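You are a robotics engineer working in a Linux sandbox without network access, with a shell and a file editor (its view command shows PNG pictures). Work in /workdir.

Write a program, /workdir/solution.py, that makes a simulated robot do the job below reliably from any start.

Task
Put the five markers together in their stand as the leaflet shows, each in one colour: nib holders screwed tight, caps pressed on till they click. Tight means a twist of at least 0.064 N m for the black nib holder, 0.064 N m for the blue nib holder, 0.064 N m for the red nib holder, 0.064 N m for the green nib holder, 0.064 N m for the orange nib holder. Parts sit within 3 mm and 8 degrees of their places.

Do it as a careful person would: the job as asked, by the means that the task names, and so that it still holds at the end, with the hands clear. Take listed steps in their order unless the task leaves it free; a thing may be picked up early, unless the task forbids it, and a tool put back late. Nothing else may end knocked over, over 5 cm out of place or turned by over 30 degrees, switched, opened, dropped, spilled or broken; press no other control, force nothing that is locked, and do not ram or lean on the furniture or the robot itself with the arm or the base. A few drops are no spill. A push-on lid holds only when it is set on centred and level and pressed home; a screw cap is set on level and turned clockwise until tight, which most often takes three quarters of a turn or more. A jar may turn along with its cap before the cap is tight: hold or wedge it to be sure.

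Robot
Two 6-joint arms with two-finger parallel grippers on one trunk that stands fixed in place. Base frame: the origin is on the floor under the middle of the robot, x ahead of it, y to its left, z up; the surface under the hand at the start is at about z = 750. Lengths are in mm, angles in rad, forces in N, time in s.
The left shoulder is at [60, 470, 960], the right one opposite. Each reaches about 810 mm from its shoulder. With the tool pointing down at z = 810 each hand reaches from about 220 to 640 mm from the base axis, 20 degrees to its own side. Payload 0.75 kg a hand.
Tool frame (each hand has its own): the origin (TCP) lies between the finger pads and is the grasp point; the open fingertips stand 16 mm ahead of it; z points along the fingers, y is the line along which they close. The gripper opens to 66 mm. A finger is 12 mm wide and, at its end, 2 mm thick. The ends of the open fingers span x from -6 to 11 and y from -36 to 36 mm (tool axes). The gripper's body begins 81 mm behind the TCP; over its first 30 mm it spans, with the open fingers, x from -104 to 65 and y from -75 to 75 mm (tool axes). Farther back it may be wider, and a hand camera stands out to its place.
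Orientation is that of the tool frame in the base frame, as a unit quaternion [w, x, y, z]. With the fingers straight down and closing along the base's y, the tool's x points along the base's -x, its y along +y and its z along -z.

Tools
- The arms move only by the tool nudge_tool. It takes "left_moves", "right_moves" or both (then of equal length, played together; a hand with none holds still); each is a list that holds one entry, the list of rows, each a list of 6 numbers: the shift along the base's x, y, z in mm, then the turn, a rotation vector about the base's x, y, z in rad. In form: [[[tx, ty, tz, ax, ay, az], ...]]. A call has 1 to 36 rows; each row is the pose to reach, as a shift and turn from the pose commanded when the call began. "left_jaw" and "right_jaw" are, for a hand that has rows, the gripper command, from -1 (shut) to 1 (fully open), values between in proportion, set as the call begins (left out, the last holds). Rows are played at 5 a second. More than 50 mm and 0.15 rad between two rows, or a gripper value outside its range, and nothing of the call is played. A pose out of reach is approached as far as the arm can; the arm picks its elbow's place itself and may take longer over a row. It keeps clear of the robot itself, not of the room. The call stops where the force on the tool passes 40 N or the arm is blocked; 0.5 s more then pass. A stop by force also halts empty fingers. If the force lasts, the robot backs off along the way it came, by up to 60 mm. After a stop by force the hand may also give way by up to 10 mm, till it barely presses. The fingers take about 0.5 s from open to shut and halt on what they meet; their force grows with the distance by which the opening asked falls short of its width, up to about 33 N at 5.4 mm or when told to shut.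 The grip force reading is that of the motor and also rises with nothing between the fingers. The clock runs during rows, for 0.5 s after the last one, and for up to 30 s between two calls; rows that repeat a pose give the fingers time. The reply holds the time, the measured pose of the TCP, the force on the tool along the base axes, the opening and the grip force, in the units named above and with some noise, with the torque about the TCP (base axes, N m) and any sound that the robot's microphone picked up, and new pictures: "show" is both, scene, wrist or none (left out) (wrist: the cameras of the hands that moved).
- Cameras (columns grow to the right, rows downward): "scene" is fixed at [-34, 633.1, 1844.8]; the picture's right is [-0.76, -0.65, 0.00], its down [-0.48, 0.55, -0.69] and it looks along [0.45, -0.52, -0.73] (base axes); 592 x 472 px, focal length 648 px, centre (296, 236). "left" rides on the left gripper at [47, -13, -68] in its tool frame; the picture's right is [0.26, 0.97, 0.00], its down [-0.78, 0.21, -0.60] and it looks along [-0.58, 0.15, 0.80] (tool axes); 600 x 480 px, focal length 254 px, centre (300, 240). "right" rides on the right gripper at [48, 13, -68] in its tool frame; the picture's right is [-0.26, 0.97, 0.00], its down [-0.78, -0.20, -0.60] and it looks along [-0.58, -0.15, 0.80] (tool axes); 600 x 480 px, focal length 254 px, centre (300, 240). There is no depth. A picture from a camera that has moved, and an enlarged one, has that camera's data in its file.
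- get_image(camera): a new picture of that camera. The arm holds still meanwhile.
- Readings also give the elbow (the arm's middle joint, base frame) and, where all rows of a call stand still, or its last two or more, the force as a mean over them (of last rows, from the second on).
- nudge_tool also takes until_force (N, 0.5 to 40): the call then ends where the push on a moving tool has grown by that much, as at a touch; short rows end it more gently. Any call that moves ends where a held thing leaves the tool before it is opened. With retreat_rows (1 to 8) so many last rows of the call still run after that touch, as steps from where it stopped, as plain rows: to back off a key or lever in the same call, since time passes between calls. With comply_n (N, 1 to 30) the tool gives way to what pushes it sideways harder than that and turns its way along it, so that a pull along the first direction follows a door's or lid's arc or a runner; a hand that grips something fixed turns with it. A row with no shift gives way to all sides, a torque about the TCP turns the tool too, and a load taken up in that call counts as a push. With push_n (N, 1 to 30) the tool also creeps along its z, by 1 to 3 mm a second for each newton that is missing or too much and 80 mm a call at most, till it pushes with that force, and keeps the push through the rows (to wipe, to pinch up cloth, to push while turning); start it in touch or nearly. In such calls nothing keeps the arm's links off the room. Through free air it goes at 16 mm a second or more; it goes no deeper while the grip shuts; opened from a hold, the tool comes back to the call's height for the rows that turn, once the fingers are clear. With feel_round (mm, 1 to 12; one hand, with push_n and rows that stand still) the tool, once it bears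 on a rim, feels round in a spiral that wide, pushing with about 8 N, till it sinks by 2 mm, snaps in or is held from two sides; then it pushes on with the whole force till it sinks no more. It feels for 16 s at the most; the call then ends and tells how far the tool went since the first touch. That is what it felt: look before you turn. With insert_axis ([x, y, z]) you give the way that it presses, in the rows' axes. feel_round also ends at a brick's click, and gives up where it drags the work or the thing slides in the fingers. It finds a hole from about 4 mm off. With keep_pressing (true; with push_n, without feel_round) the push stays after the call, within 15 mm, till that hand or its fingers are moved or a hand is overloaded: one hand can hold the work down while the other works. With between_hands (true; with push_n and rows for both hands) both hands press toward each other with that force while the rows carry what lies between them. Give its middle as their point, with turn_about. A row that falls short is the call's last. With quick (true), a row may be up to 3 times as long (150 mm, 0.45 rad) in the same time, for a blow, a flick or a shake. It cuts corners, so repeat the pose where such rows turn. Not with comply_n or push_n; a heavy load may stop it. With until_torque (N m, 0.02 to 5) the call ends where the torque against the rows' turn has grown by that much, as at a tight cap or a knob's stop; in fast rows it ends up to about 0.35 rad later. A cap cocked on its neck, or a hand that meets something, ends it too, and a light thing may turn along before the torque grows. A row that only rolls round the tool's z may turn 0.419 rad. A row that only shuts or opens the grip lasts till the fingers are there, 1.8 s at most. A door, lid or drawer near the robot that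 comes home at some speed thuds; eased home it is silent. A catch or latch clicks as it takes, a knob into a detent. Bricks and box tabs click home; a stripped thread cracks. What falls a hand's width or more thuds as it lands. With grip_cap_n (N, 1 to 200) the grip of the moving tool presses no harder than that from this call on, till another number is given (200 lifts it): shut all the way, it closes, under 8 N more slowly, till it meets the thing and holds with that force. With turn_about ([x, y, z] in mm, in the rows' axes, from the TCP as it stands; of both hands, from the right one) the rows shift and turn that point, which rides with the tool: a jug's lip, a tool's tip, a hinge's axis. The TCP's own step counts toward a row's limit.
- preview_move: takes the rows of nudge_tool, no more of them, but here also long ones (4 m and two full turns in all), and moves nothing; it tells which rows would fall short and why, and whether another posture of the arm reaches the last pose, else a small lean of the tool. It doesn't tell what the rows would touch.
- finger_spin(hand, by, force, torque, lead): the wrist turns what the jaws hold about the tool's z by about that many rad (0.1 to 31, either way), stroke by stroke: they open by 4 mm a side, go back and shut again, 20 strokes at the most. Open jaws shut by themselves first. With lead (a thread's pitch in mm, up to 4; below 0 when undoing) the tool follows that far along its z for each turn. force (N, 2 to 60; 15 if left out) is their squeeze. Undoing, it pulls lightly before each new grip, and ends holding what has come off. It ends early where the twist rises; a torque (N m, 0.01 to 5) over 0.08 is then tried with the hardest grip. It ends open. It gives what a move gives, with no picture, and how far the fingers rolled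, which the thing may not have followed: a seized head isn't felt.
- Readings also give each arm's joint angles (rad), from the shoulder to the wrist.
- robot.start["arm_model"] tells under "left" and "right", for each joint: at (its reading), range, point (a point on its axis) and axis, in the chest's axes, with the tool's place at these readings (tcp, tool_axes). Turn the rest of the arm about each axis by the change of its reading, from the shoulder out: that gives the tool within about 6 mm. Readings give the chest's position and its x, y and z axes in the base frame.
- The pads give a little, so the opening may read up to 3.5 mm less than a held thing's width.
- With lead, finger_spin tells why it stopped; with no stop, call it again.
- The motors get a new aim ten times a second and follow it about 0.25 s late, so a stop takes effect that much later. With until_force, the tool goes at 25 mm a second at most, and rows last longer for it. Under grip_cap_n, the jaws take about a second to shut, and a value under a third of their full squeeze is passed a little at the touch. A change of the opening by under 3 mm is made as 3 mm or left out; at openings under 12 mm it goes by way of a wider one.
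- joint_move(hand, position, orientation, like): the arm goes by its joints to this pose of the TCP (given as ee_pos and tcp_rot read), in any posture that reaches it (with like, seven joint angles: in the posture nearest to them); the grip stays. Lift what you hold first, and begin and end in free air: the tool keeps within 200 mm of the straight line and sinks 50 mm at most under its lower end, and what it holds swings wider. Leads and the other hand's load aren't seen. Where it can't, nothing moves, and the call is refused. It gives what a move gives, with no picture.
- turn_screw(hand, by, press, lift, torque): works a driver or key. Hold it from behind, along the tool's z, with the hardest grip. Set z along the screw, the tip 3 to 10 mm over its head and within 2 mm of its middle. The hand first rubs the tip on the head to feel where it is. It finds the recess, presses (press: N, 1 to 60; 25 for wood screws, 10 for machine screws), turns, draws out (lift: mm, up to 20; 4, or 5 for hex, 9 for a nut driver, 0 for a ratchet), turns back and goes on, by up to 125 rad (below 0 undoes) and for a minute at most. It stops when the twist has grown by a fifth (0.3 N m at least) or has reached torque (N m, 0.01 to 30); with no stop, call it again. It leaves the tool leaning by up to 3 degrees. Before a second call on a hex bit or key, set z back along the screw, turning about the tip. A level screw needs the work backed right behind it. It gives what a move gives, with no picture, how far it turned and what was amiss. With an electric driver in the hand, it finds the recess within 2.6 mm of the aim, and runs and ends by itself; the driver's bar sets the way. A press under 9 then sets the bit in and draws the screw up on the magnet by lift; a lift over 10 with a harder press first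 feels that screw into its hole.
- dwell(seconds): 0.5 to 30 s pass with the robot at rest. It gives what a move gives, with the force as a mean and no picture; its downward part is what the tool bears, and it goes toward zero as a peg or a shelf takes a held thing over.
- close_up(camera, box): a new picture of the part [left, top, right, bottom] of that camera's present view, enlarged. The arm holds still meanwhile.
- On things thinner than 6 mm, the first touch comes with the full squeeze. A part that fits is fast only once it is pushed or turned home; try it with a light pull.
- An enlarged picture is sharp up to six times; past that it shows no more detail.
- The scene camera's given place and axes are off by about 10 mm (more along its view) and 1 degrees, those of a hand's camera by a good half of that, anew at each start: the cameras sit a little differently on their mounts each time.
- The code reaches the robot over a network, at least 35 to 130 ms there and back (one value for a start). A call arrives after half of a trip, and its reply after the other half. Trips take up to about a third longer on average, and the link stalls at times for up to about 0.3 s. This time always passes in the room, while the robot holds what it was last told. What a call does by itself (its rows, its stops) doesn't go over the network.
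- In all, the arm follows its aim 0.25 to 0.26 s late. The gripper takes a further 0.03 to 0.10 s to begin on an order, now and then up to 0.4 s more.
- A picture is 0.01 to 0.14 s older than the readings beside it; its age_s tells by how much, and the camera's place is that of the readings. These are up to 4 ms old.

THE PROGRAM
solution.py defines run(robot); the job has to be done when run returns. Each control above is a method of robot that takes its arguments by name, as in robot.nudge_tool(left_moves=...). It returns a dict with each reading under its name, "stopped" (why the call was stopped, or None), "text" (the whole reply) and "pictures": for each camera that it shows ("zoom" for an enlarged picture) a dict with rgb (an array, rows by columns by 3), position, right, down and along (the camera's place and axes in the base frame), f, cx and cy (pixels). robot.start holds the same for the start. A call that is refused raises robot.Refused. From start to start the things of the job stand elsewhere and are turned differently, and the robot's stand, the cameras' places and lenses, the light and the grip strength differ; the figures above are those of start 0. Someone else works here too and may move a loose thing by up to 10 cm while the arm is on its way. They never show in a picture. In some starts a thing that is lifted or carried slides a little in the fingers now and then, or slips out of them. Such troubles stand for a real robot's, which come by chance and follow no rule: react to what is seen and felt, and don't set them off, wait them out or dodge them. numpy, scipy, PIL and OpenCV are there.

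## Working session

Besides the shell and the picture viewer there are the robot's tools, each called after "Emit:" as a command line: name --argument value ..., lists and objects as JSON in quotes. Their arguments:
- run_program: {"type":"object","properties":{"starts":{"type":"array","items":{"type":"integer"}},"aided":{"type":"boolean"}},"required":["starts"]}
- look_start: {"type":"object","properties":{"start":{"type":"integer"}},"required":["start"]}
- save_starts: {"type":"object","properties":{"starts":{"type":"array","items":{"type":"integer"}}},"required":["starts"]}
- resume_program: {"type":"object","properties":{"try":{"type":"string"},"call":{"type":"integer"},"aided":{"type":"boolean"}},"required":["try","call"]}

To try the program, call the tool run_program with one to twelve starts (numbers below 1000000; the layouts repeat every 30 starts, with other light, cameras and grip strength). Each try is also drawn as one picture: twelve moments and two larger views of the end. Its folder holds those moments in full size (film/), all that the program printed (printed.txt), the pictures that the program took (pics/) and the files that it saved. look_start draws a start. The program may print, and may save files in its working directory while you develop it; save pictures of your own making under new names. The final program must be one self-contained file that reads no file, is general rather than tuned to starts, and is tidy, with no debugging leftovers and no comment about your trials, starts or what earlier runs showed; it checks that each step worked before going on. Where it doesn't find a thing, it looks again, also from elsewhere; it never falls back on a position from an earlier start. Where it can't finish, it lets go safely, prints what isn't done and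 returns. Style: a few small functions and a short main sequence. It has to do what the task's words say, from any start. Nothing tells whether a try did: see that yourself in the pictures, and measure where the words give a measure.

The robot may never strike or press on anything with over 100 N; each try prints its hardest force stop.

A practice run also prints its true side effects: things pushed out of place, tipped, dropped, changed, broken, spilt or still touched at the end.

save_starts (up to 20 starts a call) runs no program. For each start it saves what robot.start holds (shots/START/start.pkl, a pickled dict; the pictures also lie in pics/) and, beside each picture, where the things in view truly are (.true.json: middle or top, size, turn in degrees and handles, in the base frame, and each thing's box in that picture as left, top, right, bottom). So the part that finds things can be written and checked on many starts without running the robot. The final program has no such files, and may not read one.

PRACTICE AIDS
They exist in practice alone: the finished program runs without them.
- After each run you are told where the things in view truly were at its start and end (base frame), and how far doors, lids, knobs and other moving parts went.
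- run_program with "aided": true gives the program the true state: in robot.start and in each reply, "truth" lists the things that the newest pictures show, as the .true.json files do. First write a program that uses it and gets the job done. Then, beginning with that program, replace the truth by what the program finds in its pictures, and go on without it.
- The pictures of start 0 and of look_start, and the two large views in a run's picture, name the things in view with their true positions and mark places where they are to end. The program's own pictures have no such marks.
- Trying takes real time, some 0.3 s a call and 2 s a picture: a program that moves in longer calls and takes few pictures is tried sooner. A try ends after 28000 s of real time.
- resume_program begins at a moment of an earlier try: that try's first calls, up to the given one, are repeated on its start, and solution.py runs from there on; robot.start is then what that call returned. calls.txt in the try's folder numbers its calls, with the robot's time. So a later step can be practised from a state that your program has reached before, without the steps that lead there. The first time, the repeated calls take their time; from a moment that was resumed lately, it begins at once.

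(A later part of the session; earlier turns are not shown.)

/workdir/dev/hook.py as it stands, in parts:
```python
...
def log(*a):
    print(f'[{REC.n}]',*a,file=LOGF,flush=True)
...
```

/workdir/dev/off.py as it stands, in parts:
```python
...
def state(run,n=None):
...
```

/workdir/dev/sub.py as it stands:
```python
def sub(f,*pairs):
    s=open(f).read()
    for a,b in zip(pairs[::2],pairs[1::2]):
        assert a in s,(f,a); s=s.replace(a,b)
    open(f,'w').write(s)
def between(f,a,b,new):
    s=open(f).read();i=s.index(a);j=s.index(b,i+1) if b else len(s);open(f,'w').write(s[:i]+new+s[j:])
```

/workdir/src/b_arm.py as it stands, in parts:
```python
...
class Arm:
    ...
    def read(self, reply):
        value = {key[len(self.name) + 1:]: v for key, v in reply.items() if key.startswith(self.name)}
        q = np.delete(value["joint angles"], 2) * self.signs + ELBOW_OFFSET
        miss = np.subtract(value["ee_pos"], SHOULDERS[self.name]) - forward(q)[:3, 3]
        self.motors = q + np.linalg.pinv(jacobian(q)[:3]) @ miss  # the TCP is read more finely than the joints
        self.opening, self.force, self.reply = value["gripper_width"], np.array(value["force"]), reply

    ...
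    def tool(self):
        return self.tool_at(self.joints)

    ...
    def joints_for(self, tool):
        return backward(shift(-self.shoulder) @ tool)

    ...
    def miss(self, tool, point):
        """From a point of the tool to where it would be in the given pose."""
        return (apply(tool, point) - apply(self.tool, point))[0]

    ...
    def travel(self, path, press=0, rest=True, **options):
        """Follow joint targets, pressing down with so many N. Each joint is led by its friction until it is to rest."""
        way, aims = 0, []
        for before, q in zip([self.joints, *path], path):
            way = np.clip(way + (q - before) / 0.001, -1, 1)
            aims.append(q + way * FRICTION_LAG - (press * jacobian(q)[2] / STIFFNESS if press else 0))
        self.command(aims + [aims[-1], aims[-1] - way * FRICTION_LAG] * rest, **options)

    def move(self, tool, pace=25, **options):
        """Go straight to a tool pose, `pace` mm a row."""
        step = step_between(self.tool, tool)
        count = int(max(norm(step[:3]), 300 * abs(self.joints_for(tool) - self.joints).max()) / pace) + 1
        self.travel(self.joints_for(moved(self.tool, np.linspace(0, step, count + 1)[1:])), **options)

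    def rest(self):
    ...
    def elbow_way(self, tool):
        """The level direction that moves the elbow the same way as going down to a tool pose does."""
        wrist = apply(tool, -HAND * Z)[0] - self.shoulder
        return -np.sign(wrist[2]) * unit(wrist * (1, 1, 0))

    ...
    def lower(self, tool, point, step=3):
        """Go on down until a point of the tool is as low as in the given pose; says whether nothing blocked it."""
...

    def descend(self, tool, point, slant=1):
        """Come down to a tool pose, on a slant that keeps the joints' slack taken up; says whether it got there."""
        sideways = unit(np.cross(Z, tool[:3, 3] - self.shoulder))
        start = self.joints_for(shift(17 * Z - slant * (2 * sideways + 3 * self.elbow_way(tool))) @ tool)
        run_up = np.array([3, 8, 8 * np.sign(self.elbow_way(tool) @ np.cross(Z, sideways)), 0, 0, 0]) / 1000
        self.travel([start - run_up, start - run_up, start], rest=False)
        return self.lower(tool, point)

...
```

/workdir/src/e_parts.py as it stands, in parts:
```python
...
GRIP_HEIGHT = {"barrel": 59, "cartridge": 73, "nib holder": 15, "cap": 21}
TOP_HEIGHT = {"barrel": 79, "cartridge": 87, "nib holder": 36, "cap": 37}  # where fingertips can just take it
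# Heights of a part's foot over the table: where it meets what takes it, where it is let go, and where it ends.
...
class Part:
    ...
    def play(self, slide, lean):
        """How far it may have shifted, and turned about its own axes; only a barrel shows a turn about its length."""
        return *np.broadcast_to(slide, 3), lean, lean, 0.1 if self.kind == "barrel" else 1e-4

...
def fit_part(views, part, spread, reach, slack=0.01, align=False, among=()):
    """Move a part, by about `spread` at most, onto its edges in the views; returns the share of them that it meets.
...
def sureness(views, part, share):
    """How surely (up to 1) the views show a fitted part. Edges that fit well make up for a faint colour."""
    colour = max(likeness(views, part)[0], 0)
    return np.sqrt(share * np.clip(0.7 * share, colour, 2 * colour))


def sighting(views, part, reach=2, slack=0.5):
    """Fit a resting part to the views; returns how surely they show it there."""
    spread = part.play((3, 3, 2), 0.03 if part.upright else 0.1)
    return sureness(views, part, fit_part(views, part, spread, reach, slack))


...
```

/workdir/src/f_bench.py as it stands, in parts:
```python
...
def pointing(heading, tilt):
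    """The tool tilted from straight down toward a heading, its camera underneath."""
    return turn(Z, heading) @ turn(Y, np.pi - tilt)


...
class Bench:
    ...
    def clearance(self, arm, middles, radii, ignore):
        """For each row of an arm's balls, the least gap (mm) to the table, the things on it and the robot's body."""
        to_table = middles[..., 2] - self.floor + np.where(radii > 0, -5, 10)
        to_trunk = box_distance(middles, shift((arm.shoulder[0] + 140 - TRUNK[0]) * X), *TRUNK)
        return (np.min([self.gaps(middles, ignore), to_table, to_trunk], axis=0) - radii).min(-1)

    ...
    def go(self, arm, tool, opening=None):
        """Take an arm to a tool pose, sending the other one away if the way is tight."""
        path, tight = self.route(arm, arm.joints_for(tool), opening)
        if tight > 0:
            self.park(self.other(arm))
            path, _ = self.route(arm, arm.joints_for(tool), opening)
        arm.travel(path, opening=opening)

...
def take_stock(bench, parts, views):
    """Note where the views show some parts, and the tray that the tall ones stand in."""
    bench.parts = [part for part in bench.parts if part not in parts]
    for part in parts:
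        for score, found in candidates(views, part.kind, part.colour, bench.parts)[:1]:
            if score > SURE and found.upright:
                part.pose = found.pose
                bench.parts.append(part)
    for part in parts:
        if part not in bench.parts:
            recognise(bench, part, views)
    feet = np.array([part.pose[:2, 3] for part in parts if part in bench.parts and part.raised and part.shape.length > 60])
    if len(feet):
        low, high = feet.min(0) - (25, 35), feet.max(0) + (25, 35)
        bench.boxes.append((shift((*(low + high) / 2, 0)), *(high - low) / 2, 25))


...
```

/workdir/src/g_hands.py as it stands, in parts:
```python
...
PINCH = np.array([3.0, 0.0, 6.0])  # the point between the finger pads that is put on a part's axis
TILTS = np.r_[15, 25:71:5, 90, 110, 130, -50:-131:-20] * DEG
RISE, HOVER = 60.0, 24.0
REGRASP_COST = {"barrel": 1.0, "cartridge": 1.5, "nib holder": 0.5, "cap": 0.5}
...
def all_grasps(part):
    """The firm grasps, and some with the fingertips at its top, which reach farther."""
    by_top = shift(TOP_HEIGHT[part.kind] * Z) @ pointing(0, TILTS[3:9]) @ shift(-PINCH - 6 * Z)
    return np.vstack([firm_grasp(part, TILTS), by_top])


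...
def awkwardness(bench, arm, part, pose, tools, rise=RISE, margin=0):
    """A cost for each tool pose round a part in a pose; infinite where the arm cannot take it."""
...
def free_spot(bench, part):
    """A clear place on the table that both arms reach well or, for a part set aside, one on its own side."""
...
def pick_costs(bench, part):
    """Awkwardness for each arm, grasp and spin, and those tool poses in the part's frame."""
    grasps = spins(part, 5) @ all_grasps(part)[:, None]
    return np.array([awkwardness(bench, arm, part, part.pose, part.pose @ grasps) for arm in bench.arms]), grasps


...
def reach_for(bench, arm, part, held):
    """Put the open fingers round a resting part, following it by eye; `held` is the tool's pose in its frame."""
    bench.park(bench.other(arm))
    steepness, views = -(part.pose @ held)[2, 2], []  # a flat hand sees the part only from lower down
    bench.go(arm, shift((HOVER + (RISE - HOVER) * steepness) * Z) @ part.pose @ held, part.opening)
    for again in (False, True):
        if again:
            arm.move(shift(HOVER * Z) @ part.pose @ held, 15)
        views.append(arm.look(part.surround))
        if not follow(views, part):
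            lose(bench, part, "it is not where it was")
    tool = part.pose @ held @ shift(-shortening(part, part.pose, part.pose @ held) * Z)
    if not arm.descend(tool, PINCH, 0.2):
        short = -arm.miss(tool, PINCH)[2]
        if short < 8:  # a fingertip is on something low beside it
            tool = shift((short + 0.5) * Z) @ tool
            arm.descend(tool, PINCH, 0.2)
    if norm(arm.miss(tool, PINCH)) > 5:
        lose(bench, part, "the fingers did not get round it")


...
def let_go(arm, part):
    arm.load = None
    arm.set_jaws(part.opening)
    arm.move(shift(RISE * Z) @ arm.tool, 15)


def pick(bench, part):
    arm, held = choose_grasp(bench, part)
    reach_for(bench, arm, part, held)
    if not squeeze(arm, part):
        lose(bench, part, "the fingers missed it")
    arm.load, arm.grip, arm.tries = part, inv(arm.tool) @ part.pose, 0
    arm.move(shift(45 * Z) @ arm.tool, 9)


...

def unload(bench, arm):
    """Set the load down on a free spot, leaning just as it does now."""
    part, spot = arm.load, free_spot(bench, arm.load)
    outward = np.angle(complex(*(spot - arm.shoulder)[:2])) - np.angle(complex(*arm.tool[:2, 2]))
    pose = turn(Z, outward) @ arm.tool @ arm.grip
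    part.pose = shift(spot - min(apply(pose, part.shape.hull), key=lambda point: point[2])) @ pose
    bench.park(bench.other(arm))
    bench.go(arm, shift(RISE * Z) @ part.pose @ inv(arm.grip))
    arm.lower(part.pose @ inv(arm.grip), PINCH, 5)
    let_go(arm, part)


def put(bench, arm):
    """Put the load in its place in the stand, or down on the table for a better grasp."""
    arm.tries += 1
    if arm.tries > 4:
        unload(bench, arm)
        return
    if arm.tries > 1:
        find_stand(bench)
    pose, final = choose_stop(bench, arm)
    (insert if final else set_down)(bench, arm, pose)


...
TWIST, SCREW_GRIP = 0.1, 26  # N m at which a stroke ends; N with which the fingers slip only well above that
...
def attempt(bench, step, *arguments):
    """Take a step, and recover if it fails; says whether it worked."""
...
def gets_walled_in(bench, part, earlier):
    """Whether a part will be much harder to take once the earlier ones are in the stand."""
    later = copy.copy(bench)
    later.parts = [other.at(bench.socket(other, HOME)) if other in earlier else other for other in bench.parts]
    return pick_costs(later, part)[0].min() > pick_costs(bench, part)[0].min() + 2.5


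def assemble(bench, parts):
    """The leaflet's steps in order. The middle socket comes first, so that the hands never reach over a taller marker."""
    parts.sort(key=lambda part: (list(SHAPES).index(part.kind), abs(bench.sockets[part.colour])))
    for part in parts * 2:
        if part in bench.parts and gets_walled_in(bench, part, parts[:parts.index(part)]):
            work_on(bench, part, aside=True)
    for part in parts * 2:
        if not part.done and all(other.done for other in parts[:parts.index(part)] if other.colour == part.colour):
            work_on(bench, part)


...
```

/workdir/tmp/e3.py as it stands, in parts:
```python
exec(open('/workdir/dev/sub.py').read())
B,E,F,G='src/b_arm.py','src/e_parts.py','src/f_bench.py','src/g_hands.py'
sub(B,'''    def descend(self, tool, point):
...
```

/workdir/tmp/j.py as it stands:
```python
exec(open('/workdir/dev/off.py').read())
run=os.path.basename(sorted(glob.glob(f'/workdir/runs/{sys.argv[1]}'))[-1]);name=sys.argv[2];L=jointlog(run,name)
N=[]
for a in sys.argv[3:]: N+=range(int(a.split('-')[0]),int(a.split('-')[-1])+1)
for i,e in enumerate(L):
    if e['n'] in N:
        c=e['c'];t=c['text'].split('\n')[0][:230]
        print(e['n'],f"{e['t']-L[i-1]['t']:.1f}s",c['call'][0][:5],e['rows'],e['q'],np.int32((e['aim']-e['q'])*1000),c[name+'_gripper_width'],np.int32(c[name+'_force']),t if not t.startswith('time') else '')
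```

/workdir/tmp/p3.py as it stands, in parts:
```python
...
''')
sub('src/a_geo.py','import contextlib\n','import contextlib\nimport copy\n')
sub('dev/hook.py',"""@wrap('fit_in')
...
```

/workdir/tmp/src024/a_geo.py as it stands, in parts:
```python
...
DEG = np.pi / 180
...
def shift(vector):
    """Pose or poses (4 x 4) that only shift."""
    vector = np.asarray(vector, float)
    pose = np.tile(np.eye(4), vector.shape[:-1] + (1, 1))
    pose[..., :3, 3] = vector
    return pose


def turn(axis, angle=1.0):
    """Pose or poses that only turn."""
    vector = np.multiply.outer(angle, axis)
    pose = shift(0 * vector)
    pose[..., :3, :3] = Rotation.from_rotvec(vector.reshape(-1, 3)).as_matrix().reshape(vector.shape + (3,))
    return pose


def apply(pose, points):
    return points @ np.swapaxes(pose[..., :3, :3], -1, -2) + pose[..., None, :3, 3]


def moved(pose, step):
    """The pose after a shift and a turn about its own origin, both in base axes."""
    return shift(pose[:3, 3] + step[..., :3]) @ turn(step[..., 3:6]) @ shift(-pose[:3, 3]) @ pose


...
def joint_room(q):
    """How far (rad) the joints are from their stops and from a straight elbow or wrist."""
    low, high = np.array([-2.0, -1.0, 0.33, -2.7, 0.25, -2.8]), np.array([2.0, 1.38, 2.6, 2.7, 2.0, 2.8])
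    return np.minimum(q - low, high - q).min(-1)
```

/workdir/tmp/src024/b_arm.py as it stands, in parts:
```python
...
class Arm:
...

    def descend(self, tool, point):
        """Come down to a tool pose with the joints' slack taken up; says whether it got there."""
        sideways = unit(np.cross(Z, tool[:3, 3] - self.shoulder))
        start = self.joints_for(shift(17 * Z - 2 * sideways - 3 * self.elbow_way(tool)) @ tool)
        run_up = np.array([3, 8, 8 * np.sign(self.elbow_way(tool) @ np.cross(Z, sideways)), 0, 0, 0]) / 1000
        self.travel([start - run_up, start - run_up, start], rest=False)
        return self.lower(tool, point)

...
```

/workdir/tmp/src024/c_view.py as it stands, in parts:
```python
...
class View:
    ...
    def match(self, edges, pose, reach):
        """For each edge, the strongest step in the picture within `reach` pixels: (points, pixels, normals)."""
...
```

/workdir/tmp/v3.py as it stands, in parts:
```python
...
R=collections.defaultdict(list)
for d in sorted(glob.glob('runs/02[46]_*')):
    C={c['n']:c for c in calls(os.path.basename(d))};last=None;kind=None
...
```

```bash
cd /workdir && sed -i "s#runs/02\[46\]_\*#runs/027_*#" tmp/v3.py && python tmp/v3.py | head -8; ./lg 027_start71 | awk -F'[][]' '$2>=363 && $2<=375' | grep -v '#'| cut -c1-140; ./lg 027_start32 | awk -F'[][]' '$2>=995 && $2<=1018' | cut -c1-100 | head -32;  ./lg 027_start45 | awk -F'[][]' '$2>=1663 && $2<=1717' | grep -v '#'| cut -c1-140; python tmp/j.py 027_start45 right 1679-1712 | awk 'NR%3==1 || NR>30'; ./lg 027_start104 | awk -F'[][]' '$2>=1360 && $2<=1397' | grep -v '#'| cut -c1-140
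```

```text
grasp 312
[[-4.3 -2.8 -1.5 -0.5  0.6  1.8  3.4]
 [-3.4 -2.8 -1.5 -0.4  0.7  2.   5.1]
 [ 6.6 11.9 15.1 16.3 17.4 18.9 20.1]
 [-4.2 -2.9 -1.4 -0.2  1.   2.3  3.4]
 [-1.2 -0.6 -0.   0.4  1.   1.6  2. ]
 [-1.7 -0.9 -0.1  0.6  1.7  3.   5.2]
 [-4.6 -2.7 -1.1 -0.1  0.6  0.9  2. ]] [0.89 2.18 3.02 5.21]
[363] gap black barrel -0.25
[363] == orange barrel t 724 wall 891 cpu 79
[363] grasp left tilt 25 at 66.0 q [-0.3 1.2 0.6 0.1 0.9 -0.1] cost [2.8] [176.8 278.6 -1.2]
[374] lower 3 [-4.8 2. -0.8] [0.6 1.1 0.2] 
[374] ! TROUBLE the fingers did not get round it
[995] #233 height_over_place 0.77 like 0.43 [0.1 0.1 -0. 0.2 -0.1 -0.4] [-0.3 -0.4 0.1] [-0.2 0.5 0.
[995] #234 height_over_place 0.82 like 0.80 [-0.1 0.1 -0.4 -0.2 -0.3 -0. ]
[995] #235 height_over_place 0.26 like 0.29 [-0.2 0.1 -0.1 -0.2 -0.2 -0. ]
[995] #236 height_over_place 0.24 like 0.16 [-0. 0.2 0.1 0.2 -0.7 -0. ]
[995] gap blue nib holder -0.39
[995] == green nib holder t 1893 wall 2059 cpu 110
[995] grasp right tilt 30 at 22.0 q [-0.2 0.8 1.6 0.7 0.8 -2. ] cost [0.8] [-12. -437.2 -0.6]
[999] #237 sighting 0.72 like 0.65 [-1.1 0.2 -0.4 -0.2 -0.5 -0. ]
[999] #238 sighting 0.73 like 0.65 [-0.1 0.3 -0.4 -0.3 -0.6 -0. ]
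[999] #239 sighting 0.77 like 0.65 [0. 0. -0. -0. -0. -0.]
[1002] #240 sighting 0.76 like 0.73 [-0. -0. -0.3 -0.3 0.1 -0. ]
[1002] #241 sighting 0.76 like 0.73 [-0. -0. -0.3 -0.3 0.1 -0. ]
[1002] #242 sighting 0.79 like 0.68 [-0. -0.1 0. 0. -0.1 0. ]
[1010] lower 7 [4.1 -0.6 -1.4] [-0.2 -0.5 -0. ] 
[1012] stop final [0. -58. 96.] q [0.6 0.9 1. 0.4 0.9 -0.9] cost [0.6] open 20.4
[1018] #243 fit_mouth 0.71 like 0.69 [-0. 0.2 -0. 0.3 0.1 -0.7] [0.6 -0. -0.4] [-1.3 -0.3 1.1]
[1018] #244 fit_load 0.26 like 0.29 [4.2 -4.1 1.4 -1.6 -4.2 0.1]
[1018] #245 fit_load 0.26 like 0.33 [4.1 -6. 1.6 -5. -5.6 -0.7]
[1018] #246 fit_load 0.21 like 0.23 [4.8 -1.8 0.1 -0.5 -3.3 0.5]
[1018] #247 fit_load 0.14 like 0.07 [3.7 -2. 0.7 -1.4 -4.2 -1. ]
[1018] #248 fit_load 0.25 like 0.17 [5.1 0.4 -0.9 1. -2.4 0.6]
[1018] #249 fit_load 0.15 like 0.03 [1.6 -3.4 -0.2 -1.1 0.1 -0. ]
[1018] #250 fit_load 0.12 like 0.04 [4.7 -0.9 -0.9 0.3 -1.9 -0.2]
[1018] #251 fit_load 0.11 like 0.06 [1.7 -2.2 -0.7 -0.8 -0.2 0.1]
[1018] #252 fit_load 0.24 like 0.03 [5. 0.5 -1.5 0.4 -2.4 -0.5]
[1018] #253 fit_load 0.13 like 0.04 [2.1 -0.9 -1. -0.4 -0.5 0.2]
[1018] #254 fit_load 0.18 like 0.14 [0.5 -2.4 -2.2 -1.4 -0.9 0. ]
[1018] #255 fit_load 0.13 like 0.05 [-1.1 -1.7 -2. -1. 0.9 0. ]
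[1018] #256 fit_load 0.12 like 0.14 [0.3 0.2 -2.1 1.5 -0.4 0. ]
[1018] #257 fit_load 0.12 like 0.02 [0.6 0.2 -1.8 0.9 -1.2 -0.2]
[1018] #258 fit_load 0.12 like 0.12 [2.6 1. -2.9 0.7 -1.3 0.3]
[1018] #259 fit_load 0.11 like 0.05 [0.8 -3.4 -1.2 -1.4 0.1 -0. ]
[1663] gap red cap -0.71
[1663] == blue cap t 3126 wall 3505 cpu 137
[1663] grasp right tilt 45 at 27.0 q [-0.2 0.8 1.6 0.8 1.1 -2.5] cost [0.9] [-64.8 -399.9 -1.1]
[1677] lower 6 [-0.1 -0. -0.5] [-0.1 0.1 -0.2] 
[1679] ! DEV UNLOAD
[1692] ! REACH row 21 (row 21: joint 6 at its end (1 is at the shoulder); short by 2.0 mm and 0.05 rad)
[1692] ! TROUBLE a pose was out of reach
[1709] lower 12 [-0. 1. 0.7] [-0.5 0.4 -0.2] 
[1711] ! STOPPED stopped in row 22 (right hand): the force on the tool passed its limit at 47 N (the readings are from after the stop); the 
[1711] ! TROUBLE stopped in row 22 (right hand): the force on the tool passed its limit at 47 N (the readings are from after the stop); the 
[1714] grasp right tilt 65 at 24.0 q [1. 0.8 1.5 0.4 0.4 2.6] cost [2.5] [-182.8 -2.2 10.4] axis[-0.4 -0.9 0. ]
[1717] ! TROUBLE it is not where it was
1679 2.1s nudge 8 [-0.15  0.74  1.63  0.73  1.18 -2.31] [  0  -3   1 -10 -14  -2] 19.8 [ 3  0 -2] 
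1682 0.9s nudge 2 [ 1.06  0.68  1.72  2.31 -0.03 -2.35] [   -1     7     0 -3732    32  3736] 19.8 [-4 -7  6] 
1685 0.9s nudge 2 [ 1.06  0.71  1.71  2.19 -0.   -2.24] [    1    11     3 -5313    38  5325] 19.8 [-3 -6  6] 
1688 1.0s nudge 2 [ 1.06  0.76  1.7   3.    0.05 -3.05] [   8    9    1  116   17 6186] 19.8 [-2 -4  4] 
1691 1.0s nudge 2 [ 1.06  0.79  1.7   3.04  0.09 -3.08] [  11   10    0  102   16 6194] 19.8 [-1 -3  4] 
1694 1.1s dwell 0 [ 1.06  0.8   1.71  2.97  0.12 -0.06] [0 0 0 0 0 0] 19.8 [ 0 -3  2] 
1697 2.0s nudge 6 [ 1.07  0.66  1.82  3.05  0.07 -0.13] [ -7  -7  -7 -61  -1  47] 19.8 [-1  0 -1] 
1700 1.0s nudge 2 [ 1.07  0.7   1.81  3.04  0.1  -0.12] [ -7   2 -13 -50   4  37] 19.8 [-3 -7  5] 
1703 0.9s nudge 2 [ 1.07  0.74  1.8   3.07  0.13 -0.15] [ -6   4 -14 -68   5  57] 19.8 [-2 -6  5] 
1706 1.0s nudge 2 [ 1.07  0.78  1.8   3.05  0.18 -0.13] [ -4   4 -14 -13  -1   6] 19.8 [-2 -8  5] 
1709 0.8s nudge 1 [ 1.07  0.82  1.79  3.06  0.2  -0.14] [ -7   4 -11 -31   5  20] 19.8 [-4 -7  7] 
1710 1.2s nudge 3 [ 1.06  0.82  1.79  3.08  0.2  -0.15] [  7   0   0 -18  -2   6] 34.2 [3 1 4] 
1711 5.0s nudge 35 [ 1.16  0.75  1.72  0.16  0.2  -0.14] [0 0 0 0 0 0] 32.1 [ 2  5 -5] 
1712 1.0s dwell 0 [ 1.16  0.75  1.72  0.18  0.2  -0.16] [  0   0   0 -16   0  15] 30.0 [2 3 0] 
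[1360] gap red cap -0.44
[1360] == blue cap t 2473 wall 2893 cpu 145
[1360] grasp right tilt 35 at 42.0 q [0.4 1.2 0.7 0. 0.6 -0. ] cost [1.6] [164.3 -278.6 -2.3]
[1375] lower 7 [0.7 0.7 -1.9] [0.1 -0.3 0.1] 
[1377] stop RELAY [-186.8 -100.7 0. ] q [0.8 0.9 1.3 0.8 0.8 -1.7] cost [0.6] open 19.8
[1389] lower 5 [-0.6 0. -0.1] [-0.3 0.5 0.3] 
[1392] grasp left tilt 25 at 28.0 q [-0.9 0.9 1.3 -0.5 0.7 1.3] cost [0.7] [-186.8 -100.7 0. ]
[1396] ! TROUBLE it is not where it was
```

```bash
cd /workdir && cat > tmp/e4.py <<'E'
exec(open('/workdir/dev/sub.py').read())
A,B,E,F,G='src/a_geo.py','src/b_arm.py','src/e_parts.py','src/f_bench.py','src/g_hands.py'
sub(A,'2.0, 1.38, 2.6','2.0, 1.395, 2.6')
sub(B,'''    def descend(self, tool, point, slant=1):''','''    def descend(self, tool, point):''',
'''        start = self.joints_for(shift(17 * Z - slant * (2 * sideways + 3 * self.elbow_way(tool))) @ tool)
''','''        slant = 2 * sideways + 3 * self.elbow_way(tool)
        if not self.load:  # open fingers have little room to either side of a part
            slant -= 0.6 * (slant @ tool[:3, 1]) * tool[:3, 1]
        start = self.joints_for(shift(17 * Z - slant) @ tool)
''','''        self.travel(self.joints_for(moved(self.tool, np.linspace(0, step, count + 1)[1:])), **options)
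''','''        path = self.joints_for(moved(self.tool, np.linspace(0, step, count + 1)[1:]))
        self.travel(np.unwrap([self.joints, *path], axis=0)[1:])
''','def move(self, tool, pace=25, **options):','def move(self, tool, pace):')
sub(E,'''    spread = part.play((3, 3, 2), 0.03 if part.upright else 0.1)
    return sureness(views, part, fit_part(views, part, spread, reach, slack))''','''    lean = 0.1 if not part.upright else 0.03 if part.kind == "cartridge" else 0.01  # a cartridge is loose in its hole
    return sureness(views, part, fit_part(views, part, part.play((3, 3, 2), lean), reach, slack))''')
sub(G,'PINCH, 0.2)','PINCH)',
'''    arm.load, arm.grip, arm.tries = part, inv(arm.tool) @ part.pose, 0
''','''    offset = arm.miss(part.pose @ held, PINCH) @ arm.tool[:3, :3] * (1, 0, 1)  # the fingers centre it between them
    arm.load, arm.grip, arm.tries = part, shift(offset) @ inv(held), 0
''','pointing(0, TILTS[3:9]) @ shift(-PINCH - 6 * Z)','pointing(0, np.r_[35, 40:56:2.5, 60] * DEG) @ shift(-PINCH - 6 * Z)',
'''    for part in parts * 2:
        if part in bench.parts and gets_walled_in(''','''    for part in parts:
        if part not in bench.parts:
            with contextlib.suppress(Hopeless):
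                attempt(bench, search, part)
    for part in parts * 2:
        if part in bench.parts and gets_walled_in(''')
between(G,'def unload(','def put(','''def unload(bench, arm):
    """Set the load down on a free spot, leaning just as it does now."""
    part, pose = arm.load, arm.tool @ arm.grip
    lowest = min(apply(pose, part.shape.hull), key=lambda point: point[2])
    poses = shift(free_spot(bench, part)) @ turn(Z, np.arange(0, 360, 10) * DEG) @ shift(-lowest) @ pose
    part.pose = poses[np.argmin(awkwardness(bench, arm, part, poses[0], poses @ inv(arm.grip)))]
    bench.go(arm, shift(RISE * Z) @ part.pose @ inv(arm.grip))
    arm.lower(part.pose @ inv(arm.grip), PINCH, 5)
    let_go(arm, part)


''')
E
python tmp/e4.py && timeout 550 python dev/plan.py 027_start63 024_start3; cat > tmp/v7.py <<'E'
exec(open('/workdir/dev/off.py').read())
b=state('027_start63');p=[q for q in b.all if str(q)=='red nib holder'][0];P=p.pose;rng=np.random.default_rng(0);o=[]
for i in range(20):
    p.pose=shift(P[:3,3]*(1,1,0)+rng.normal((0,0,-.5),1.2))@turn(rng.normal(0,.005,3));o.append(pick_costs(b,p)[0].min())
print(np.round(o,1))
E
python tmp/v7.py
```

```text
027_start63 True 34 red-nib[107, -53] rT 13.8>1.0ASIDE; red-bar[-107, 341] l 1.8>3.8; gre-bar[-55, 341] l 0.6>0.5R; ora-bar[-36, 418] l 0.5>0.5R; ora-car[-55, 260] l 0.5>0.4R; blu-nib[-91, -398] r 0.7>0.8R; bla-nib[85, -162]L r 3.1>0.9RL; ora-nib[107, -109] rT 3.2>0.9R; bla-cap[100, -340] r 0.6>0.7R
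024_start3 True 34 red-nib[107, -53] rT 5.7>0.9ASIDE; red-bar[-108, 341] l 1.7>3.9; gre-bar[-56, 340] l 0.6>0.5R; ora-bar[-37, 419] l 0.5>0.5R; ora-car[-56, 260] l 0.5>0.4R; blu-nib[-90, -398] r 0.7>0.8R; bla-nib[85, -162]L r 3.1>0.9RL; ora-nib[107, -109] rT 3.1>0.9R; bla-cap[101, -339] r 0.6>0.7R
[ 8.5  inf  6.2  inf  inf 11.6  5.5  inf  inf  5.6  5.5  inf  5.9 10.   5.6 12.2  inf  7.2  5.9  6.2]
```

```bash
cd /workdir && sed -i 's/"cartridge": 87, "nib holder": 36, "cap": 37/"cartridge": 87, "nib holder": 38, "cap": 37/' src/e_parts.py && sed -i 's/np.where(radii > 0, -5, 10)/np.where(radii > 0, -4, 10)/' src/f_bench.py && python tmp/v7.py && cat dev/rand.py && cat build.sh && awk 'length>120' src/*.py | wc -l
```

```text
[5.5 7.7 5.3 7.1 7.4 6.  4.9 6.1 inf 5.  4.4 inf 4.7 6.2 5.  6.6 7.6 5.1 5.2 4.8]
exec(open('/workdir/dev/plan.py').read().split("if __name__")[0])
LB,RP=[],[]
for s in range(20):
    for n,t in truth0(s).items():
        k=n.split(' ',1)[-1];c=np.array(t['centre'])-origin(s)
        if k in SHAPES and (t['tilt']>20 or c[2]-SHAPES[k].length/2<2.5): (LB if k=='barrel' else RP).append((c[0],c[1],t['tilt']>20))
def layout(seed):
    r=np.random.default_rng(seed);b=state('022_start3');x0=r.choice([515,565],p=[.85,.15]);y0=r.choice([-100,-50,0,0,0,50,100])
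    for a in b.arms: a.errors=np.zeros(15);a.errors[6:9]=TABLE_MIDDLE-(x0,y0,750)+r.normal(0,5,3)*(1,1,.4)
    used=[]
    for p in b.all:
        if p.pose[2,3]<2.6 and p.kind!='cartridge' or not p.upright:
            while 1:
                L=LB if p.kind=='barrel' else RP;x,y,ly=L[r.integers(len(L))];xy=np.array([x,y])+r.normal(0,5,2)
                if min(norm(xy-a.shoulder[:2]) for a in b.arms)<742 and all(norm(xy-u)>52 for u in used): break
            used.append(xy)
            p.pose=shift((*xy,0))@turn(Z,r.uniform(-.5,.5))@(shift(p.shape.radius*Z)@turn(X,-np.pi/2)@shift(-p.shape.length/2*Z) if ly else np.eye(4))
    return b,x0,y0
if __name__=='__main__':
  for seed in range(int(sys.argv[1]),int(sys.argv[2])):
    b,x0,y0=layout(seed);ok=simulate(b,5);print(seed,x0,y0,ok,'; '.join(dict.fromkeys(OUT)),flush=True)
#!/bin/bash
cd /workdir; if [ -n "$1" ]; then cat src/*.py dev/hook.py "$@" > solution.py; else cat src/*.py > solution.py; fi; python -m py_compile solution.py
9
```

```bash
cd /workdir && python - <<'E'
exec(open('/workdir/dev/sub.py').read())
G='src/g_hands.py'
sub(G,'pointing(0, np.r_[35, 40:56:2.5, 60] * DEG)','pointing(0, FAR_TILTS)','RISE, HOVER = ','FAR_TILTS = np.r_[35, 40, 45:56:1.25, 60] * DEG\nRISE, HOVER = ')
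E
python tmp/v7.py; grep -n '.\{121,\}' src/*.py; ./build.sh; python -m pyflakes solution.py 2>&1 | head; python - <<'E'
import re,collections
s=open('/workdir/solution.py').read();W=collections.Counter(re.findall(r'[A-Za-z_]\w*',s))
import ast
for n in ast.walk(ast.parse(s)):
    if isinstance(n,(ast.FunctionDef,ast.ClassDef)) and W[n.name]<2: print('unused',n.name)
    if isinstance(n,ast.Name) and isinstance(n.ctx,ast.Store) and W[n.id]<2: print('unused',n.id)
    if isinstance(n,ast.Attribute) and isinstance(n.ctx,ast.Store) and W[n.attr]<2: print('unused',n.attr)
E
```

```text
[5.  7.7 5.3 5.8 7.4 5.  4.7 6.1 8.9 4.8 4.4 7.5 4.7 6.2 4.7 6.6 7.6 4.7 5.  4.8]
src/b_arm.py:91:        return shift(SHOULDERS[self.name] - TABLE_MIDDLE + shoulder) @ forward(motors + zeros) @ moved(self.mount, mount)
src/b_arm.py:187:            q = backward(shift(0.8 * wrist + 150 * Z) @ turn(Z, self.joints[0]) @ turn(Y, np.pi - 0.5) @ shift(HAND * Z))
src/b_arm.py:190:                      orientation=np.roll(Rotation.from_matrix(forward(q)[:3, :3]).as_quat(), 1).tolist(), like=like.tolist())
src/c_view.py:76:    return np.dstack(np.meshgrid(np.arange(-half_x, half_x, pitch), np.arange(-half_y, half_y, pitch), height, indexing="ij"))
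src/d_stand.py:57:    votes = [sum(sample(view.tints[colour] * view.free, view.pixels(spots)).mean(1) for view in views) for colour in COLOURS]
src/f_bench.py:250:    feet = np.array([part.pose[:2, 3] for part in parts if part in bench.parts and part.raised and part.shape.length > 60])
src/g_hands.py:56:    return middle + offsets[np.argmax(np.minimum(bench.gaps(middle + offsets, [part]), 90) - 0.4 * norm(offsets, axis=1))]
src/g_hands.py:215:        trials.append((sureness(views, trial, fit_part(views, trial, trial.play(2, 0.05), 4, slack)) - 0.05, trial.pose))
src/g_hands.py:404:    """The leaflet's steps in order. The middle socket comes first, so that the hands never reach over a taller marker."""
python3.13: No module named pyflakes
unused run
unused __repr__
```

```bash
cd /workdir && python - <<'E'
exec(open('/workdir/dev/off.py').read())
import re
N=[]
for d in sorted(glob.glob('runs/02[467]_*')):
    cur=[]
    for l in open(d+'/log.txt'):
        m=re.match(r'\[(\d+)\]\s+turn \[([^\]]*)\] \[([^\]]*)\] (\S+) (\S+) (\S+)( TWIST (\S+))?',l)
        if m: cur.append((float(m[4]),bool(m[7]),float(m[8] or 0),int(m[1])))
        m=re.match(r'\[(\d+)\]\s+gap (\w+) nib holder (\S+)',l)
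        if m and cur and m[3]!='None': N.append((d[5:],m[2],cur,float(m[3])));cur=[]
print(len(N))
print('total',np.percentile([sum(c[0] for c in n[2]) for n in N],(0,2,16,50,84,98,100)))
print('last',np.percentile([n[2][-1][0] for n in N],(0,2,16,50,84,98,100)))
print('gap',np.percentile([n[3] for n in N],(0,2,16,50,84,98,100)))
for n in N:
    if any(c[1] for c in n[2][:-2]) or n[2][-1][0]<-26 or sum(c[0] for c in n[2])>-1000: print(n[0],n[1],[f"{c[0]:.0f}{'T'*c[1]}" for c in n[2]],round(n[3],2))
E
```

```text
135
total [-1418.   -1312.8  -1160.8  -1119.   -1101.88 -1087.04 -1077.  ]
last [-38.   -35.32 -25.   -16.    -5.    -3.    -3.  ]
gap [-0.97 -0.89 -0.67 -0.48 -0.21  0.27  0.5 ]
024_start1 red ['-120', '-120', '-119', '-120', '-120', '-120', '-119', '-120', '-120', '-32T', '-120', '-25T', '-29T'] 0.23
024_start3 black ['-98', '-97', '-98', '-97', '-97', '-98', '-98', '-98', '-97', '-98', '-98', '-29T', '-97', '-32T', '-97', '-28T', '-30T'] -0.41
024_start3 orange ['-97', '-97', '-98', '-97', '-97', '-98', '-97', '-97', '-98', '-97', '-98', '-31T', '-98', '-32T', '-5T'] -0.76
024_start4 black ['-105', '-104', '-105', '-105', '-105', '-105', '-106', '-105', '-105', '-105', '-42T', '-104', '-104', '-5T', '-3T'] -0.81
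026_start16 red ['-120', '-120', '-120', '-120', '-121', '-120', '-120', '-120', '-120T', '-36T'] -0.67
026_start16 green ['-127', '-113', '-112', '-113', '-112', '-113', '-113', '-112', '-113', '-72T', '-31T'] -0.27
026_start37 red ['-98', '-97', '-98', '-98', '-97', '-98', '-97', '-98', '-97', '-98', '-98', '-68T', '-27T'] -0.75
026_start43 orange ['-112', '-113', '-112', '-113', '-113', '-113', '-113', '-113', '-112', '-76T', '-35T'] -0.66
026_start45 blue ['-98', '-98', '-98', '-98', '-98', '-97', '-98', '-98', '-97', '-98', '-97', '-24T', '-32T'] -0.22
026_start8 green ['-90', '-90', '-90', '-90', '-90', '-90', '-90', '-90', '-90', '-90', '-90', '-90', '-26T', '-36T'] -0.65
026_start8 orange ['-113', '-113', '-112', '-113', '-112', '-112', '-113', '-113', '-113', '-76T', '-32T'] -0.8
027_start181 red ['-120', '-120', '-120', '-120', '-120', '-120', '-120', '-120', '-120', '-30T', '-121', '-26T', '-30T'] -0.95
027_start181 blue ['-60', '-60', '-60', '-60', '-60', '-60', '-60', '-60', '-60', '-60', '-60', '-60', '-60', '-60', '-60', '-60', '-60', '-60', '-60', '-17T', '-60', '-6T', '-6T'] -0.7
027_start181 black ['-83', '-82', '-82', '-83', '-83', '-83', '-83', '-83', '-83', '-83', '-82', '-83', '-82', '-25T', '-30T'] -0.36
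027_start222 green ['-76', '-75', '-75', '-75', '-75', '-75', '-75', '-75', '-75', '-75', '-75', '-75', '-75', '-75', '-42T', '-32T'] -0.29
027_start222 orange ['-105', '-105', '-105', '-105', '-105', '-105', '-105', '-106', '-105', '-105', '-34T', '-38T'] -0.23
027_start32 blue ['-105', '-105', '-105', '-105', '-105', '-105', '-105', '-105', '-105', '-105', '-30T', '-31T'] -0.39
027_start32 orange ['-120', '-120', '-120', '-120', '-120', '-120', '-120', '-120', '-120', '-26T', '-27T'] 0.04
027_start37 red ['-97', '-97', '-97', '-97', '-98', '-98', '-98', '-98', '-98', '-97', '-97', '-73T', '-32T'] -0.79
027_start45 blue ['-106', '-105', '-105', '-105', '-105', '-105', '-105', '-105', '-105', '-104', '-104', '-105', '-106', '-25T', '-28T'] -0.64
027_start63 green ['-75', '-75', '-75', '-75', '-75', '-75', '-75', '-75', '-75', '-75', '-75', '-75', '-75', '-75', '-74T', '-27T'] -0.24
027_start63 black ['-98', '-97', '-98', '-98', '-97', '-98', '-97', '-98', '-98', '-98', '-97', '-38T', '-33T'] -0.31
027_start71 blue ['-91', '-90', '-90', '-90', '-90', '-90', '-90', '-90', '-90', '-90', '-90', '-90', '-32T', '-28T'] -0.33
```

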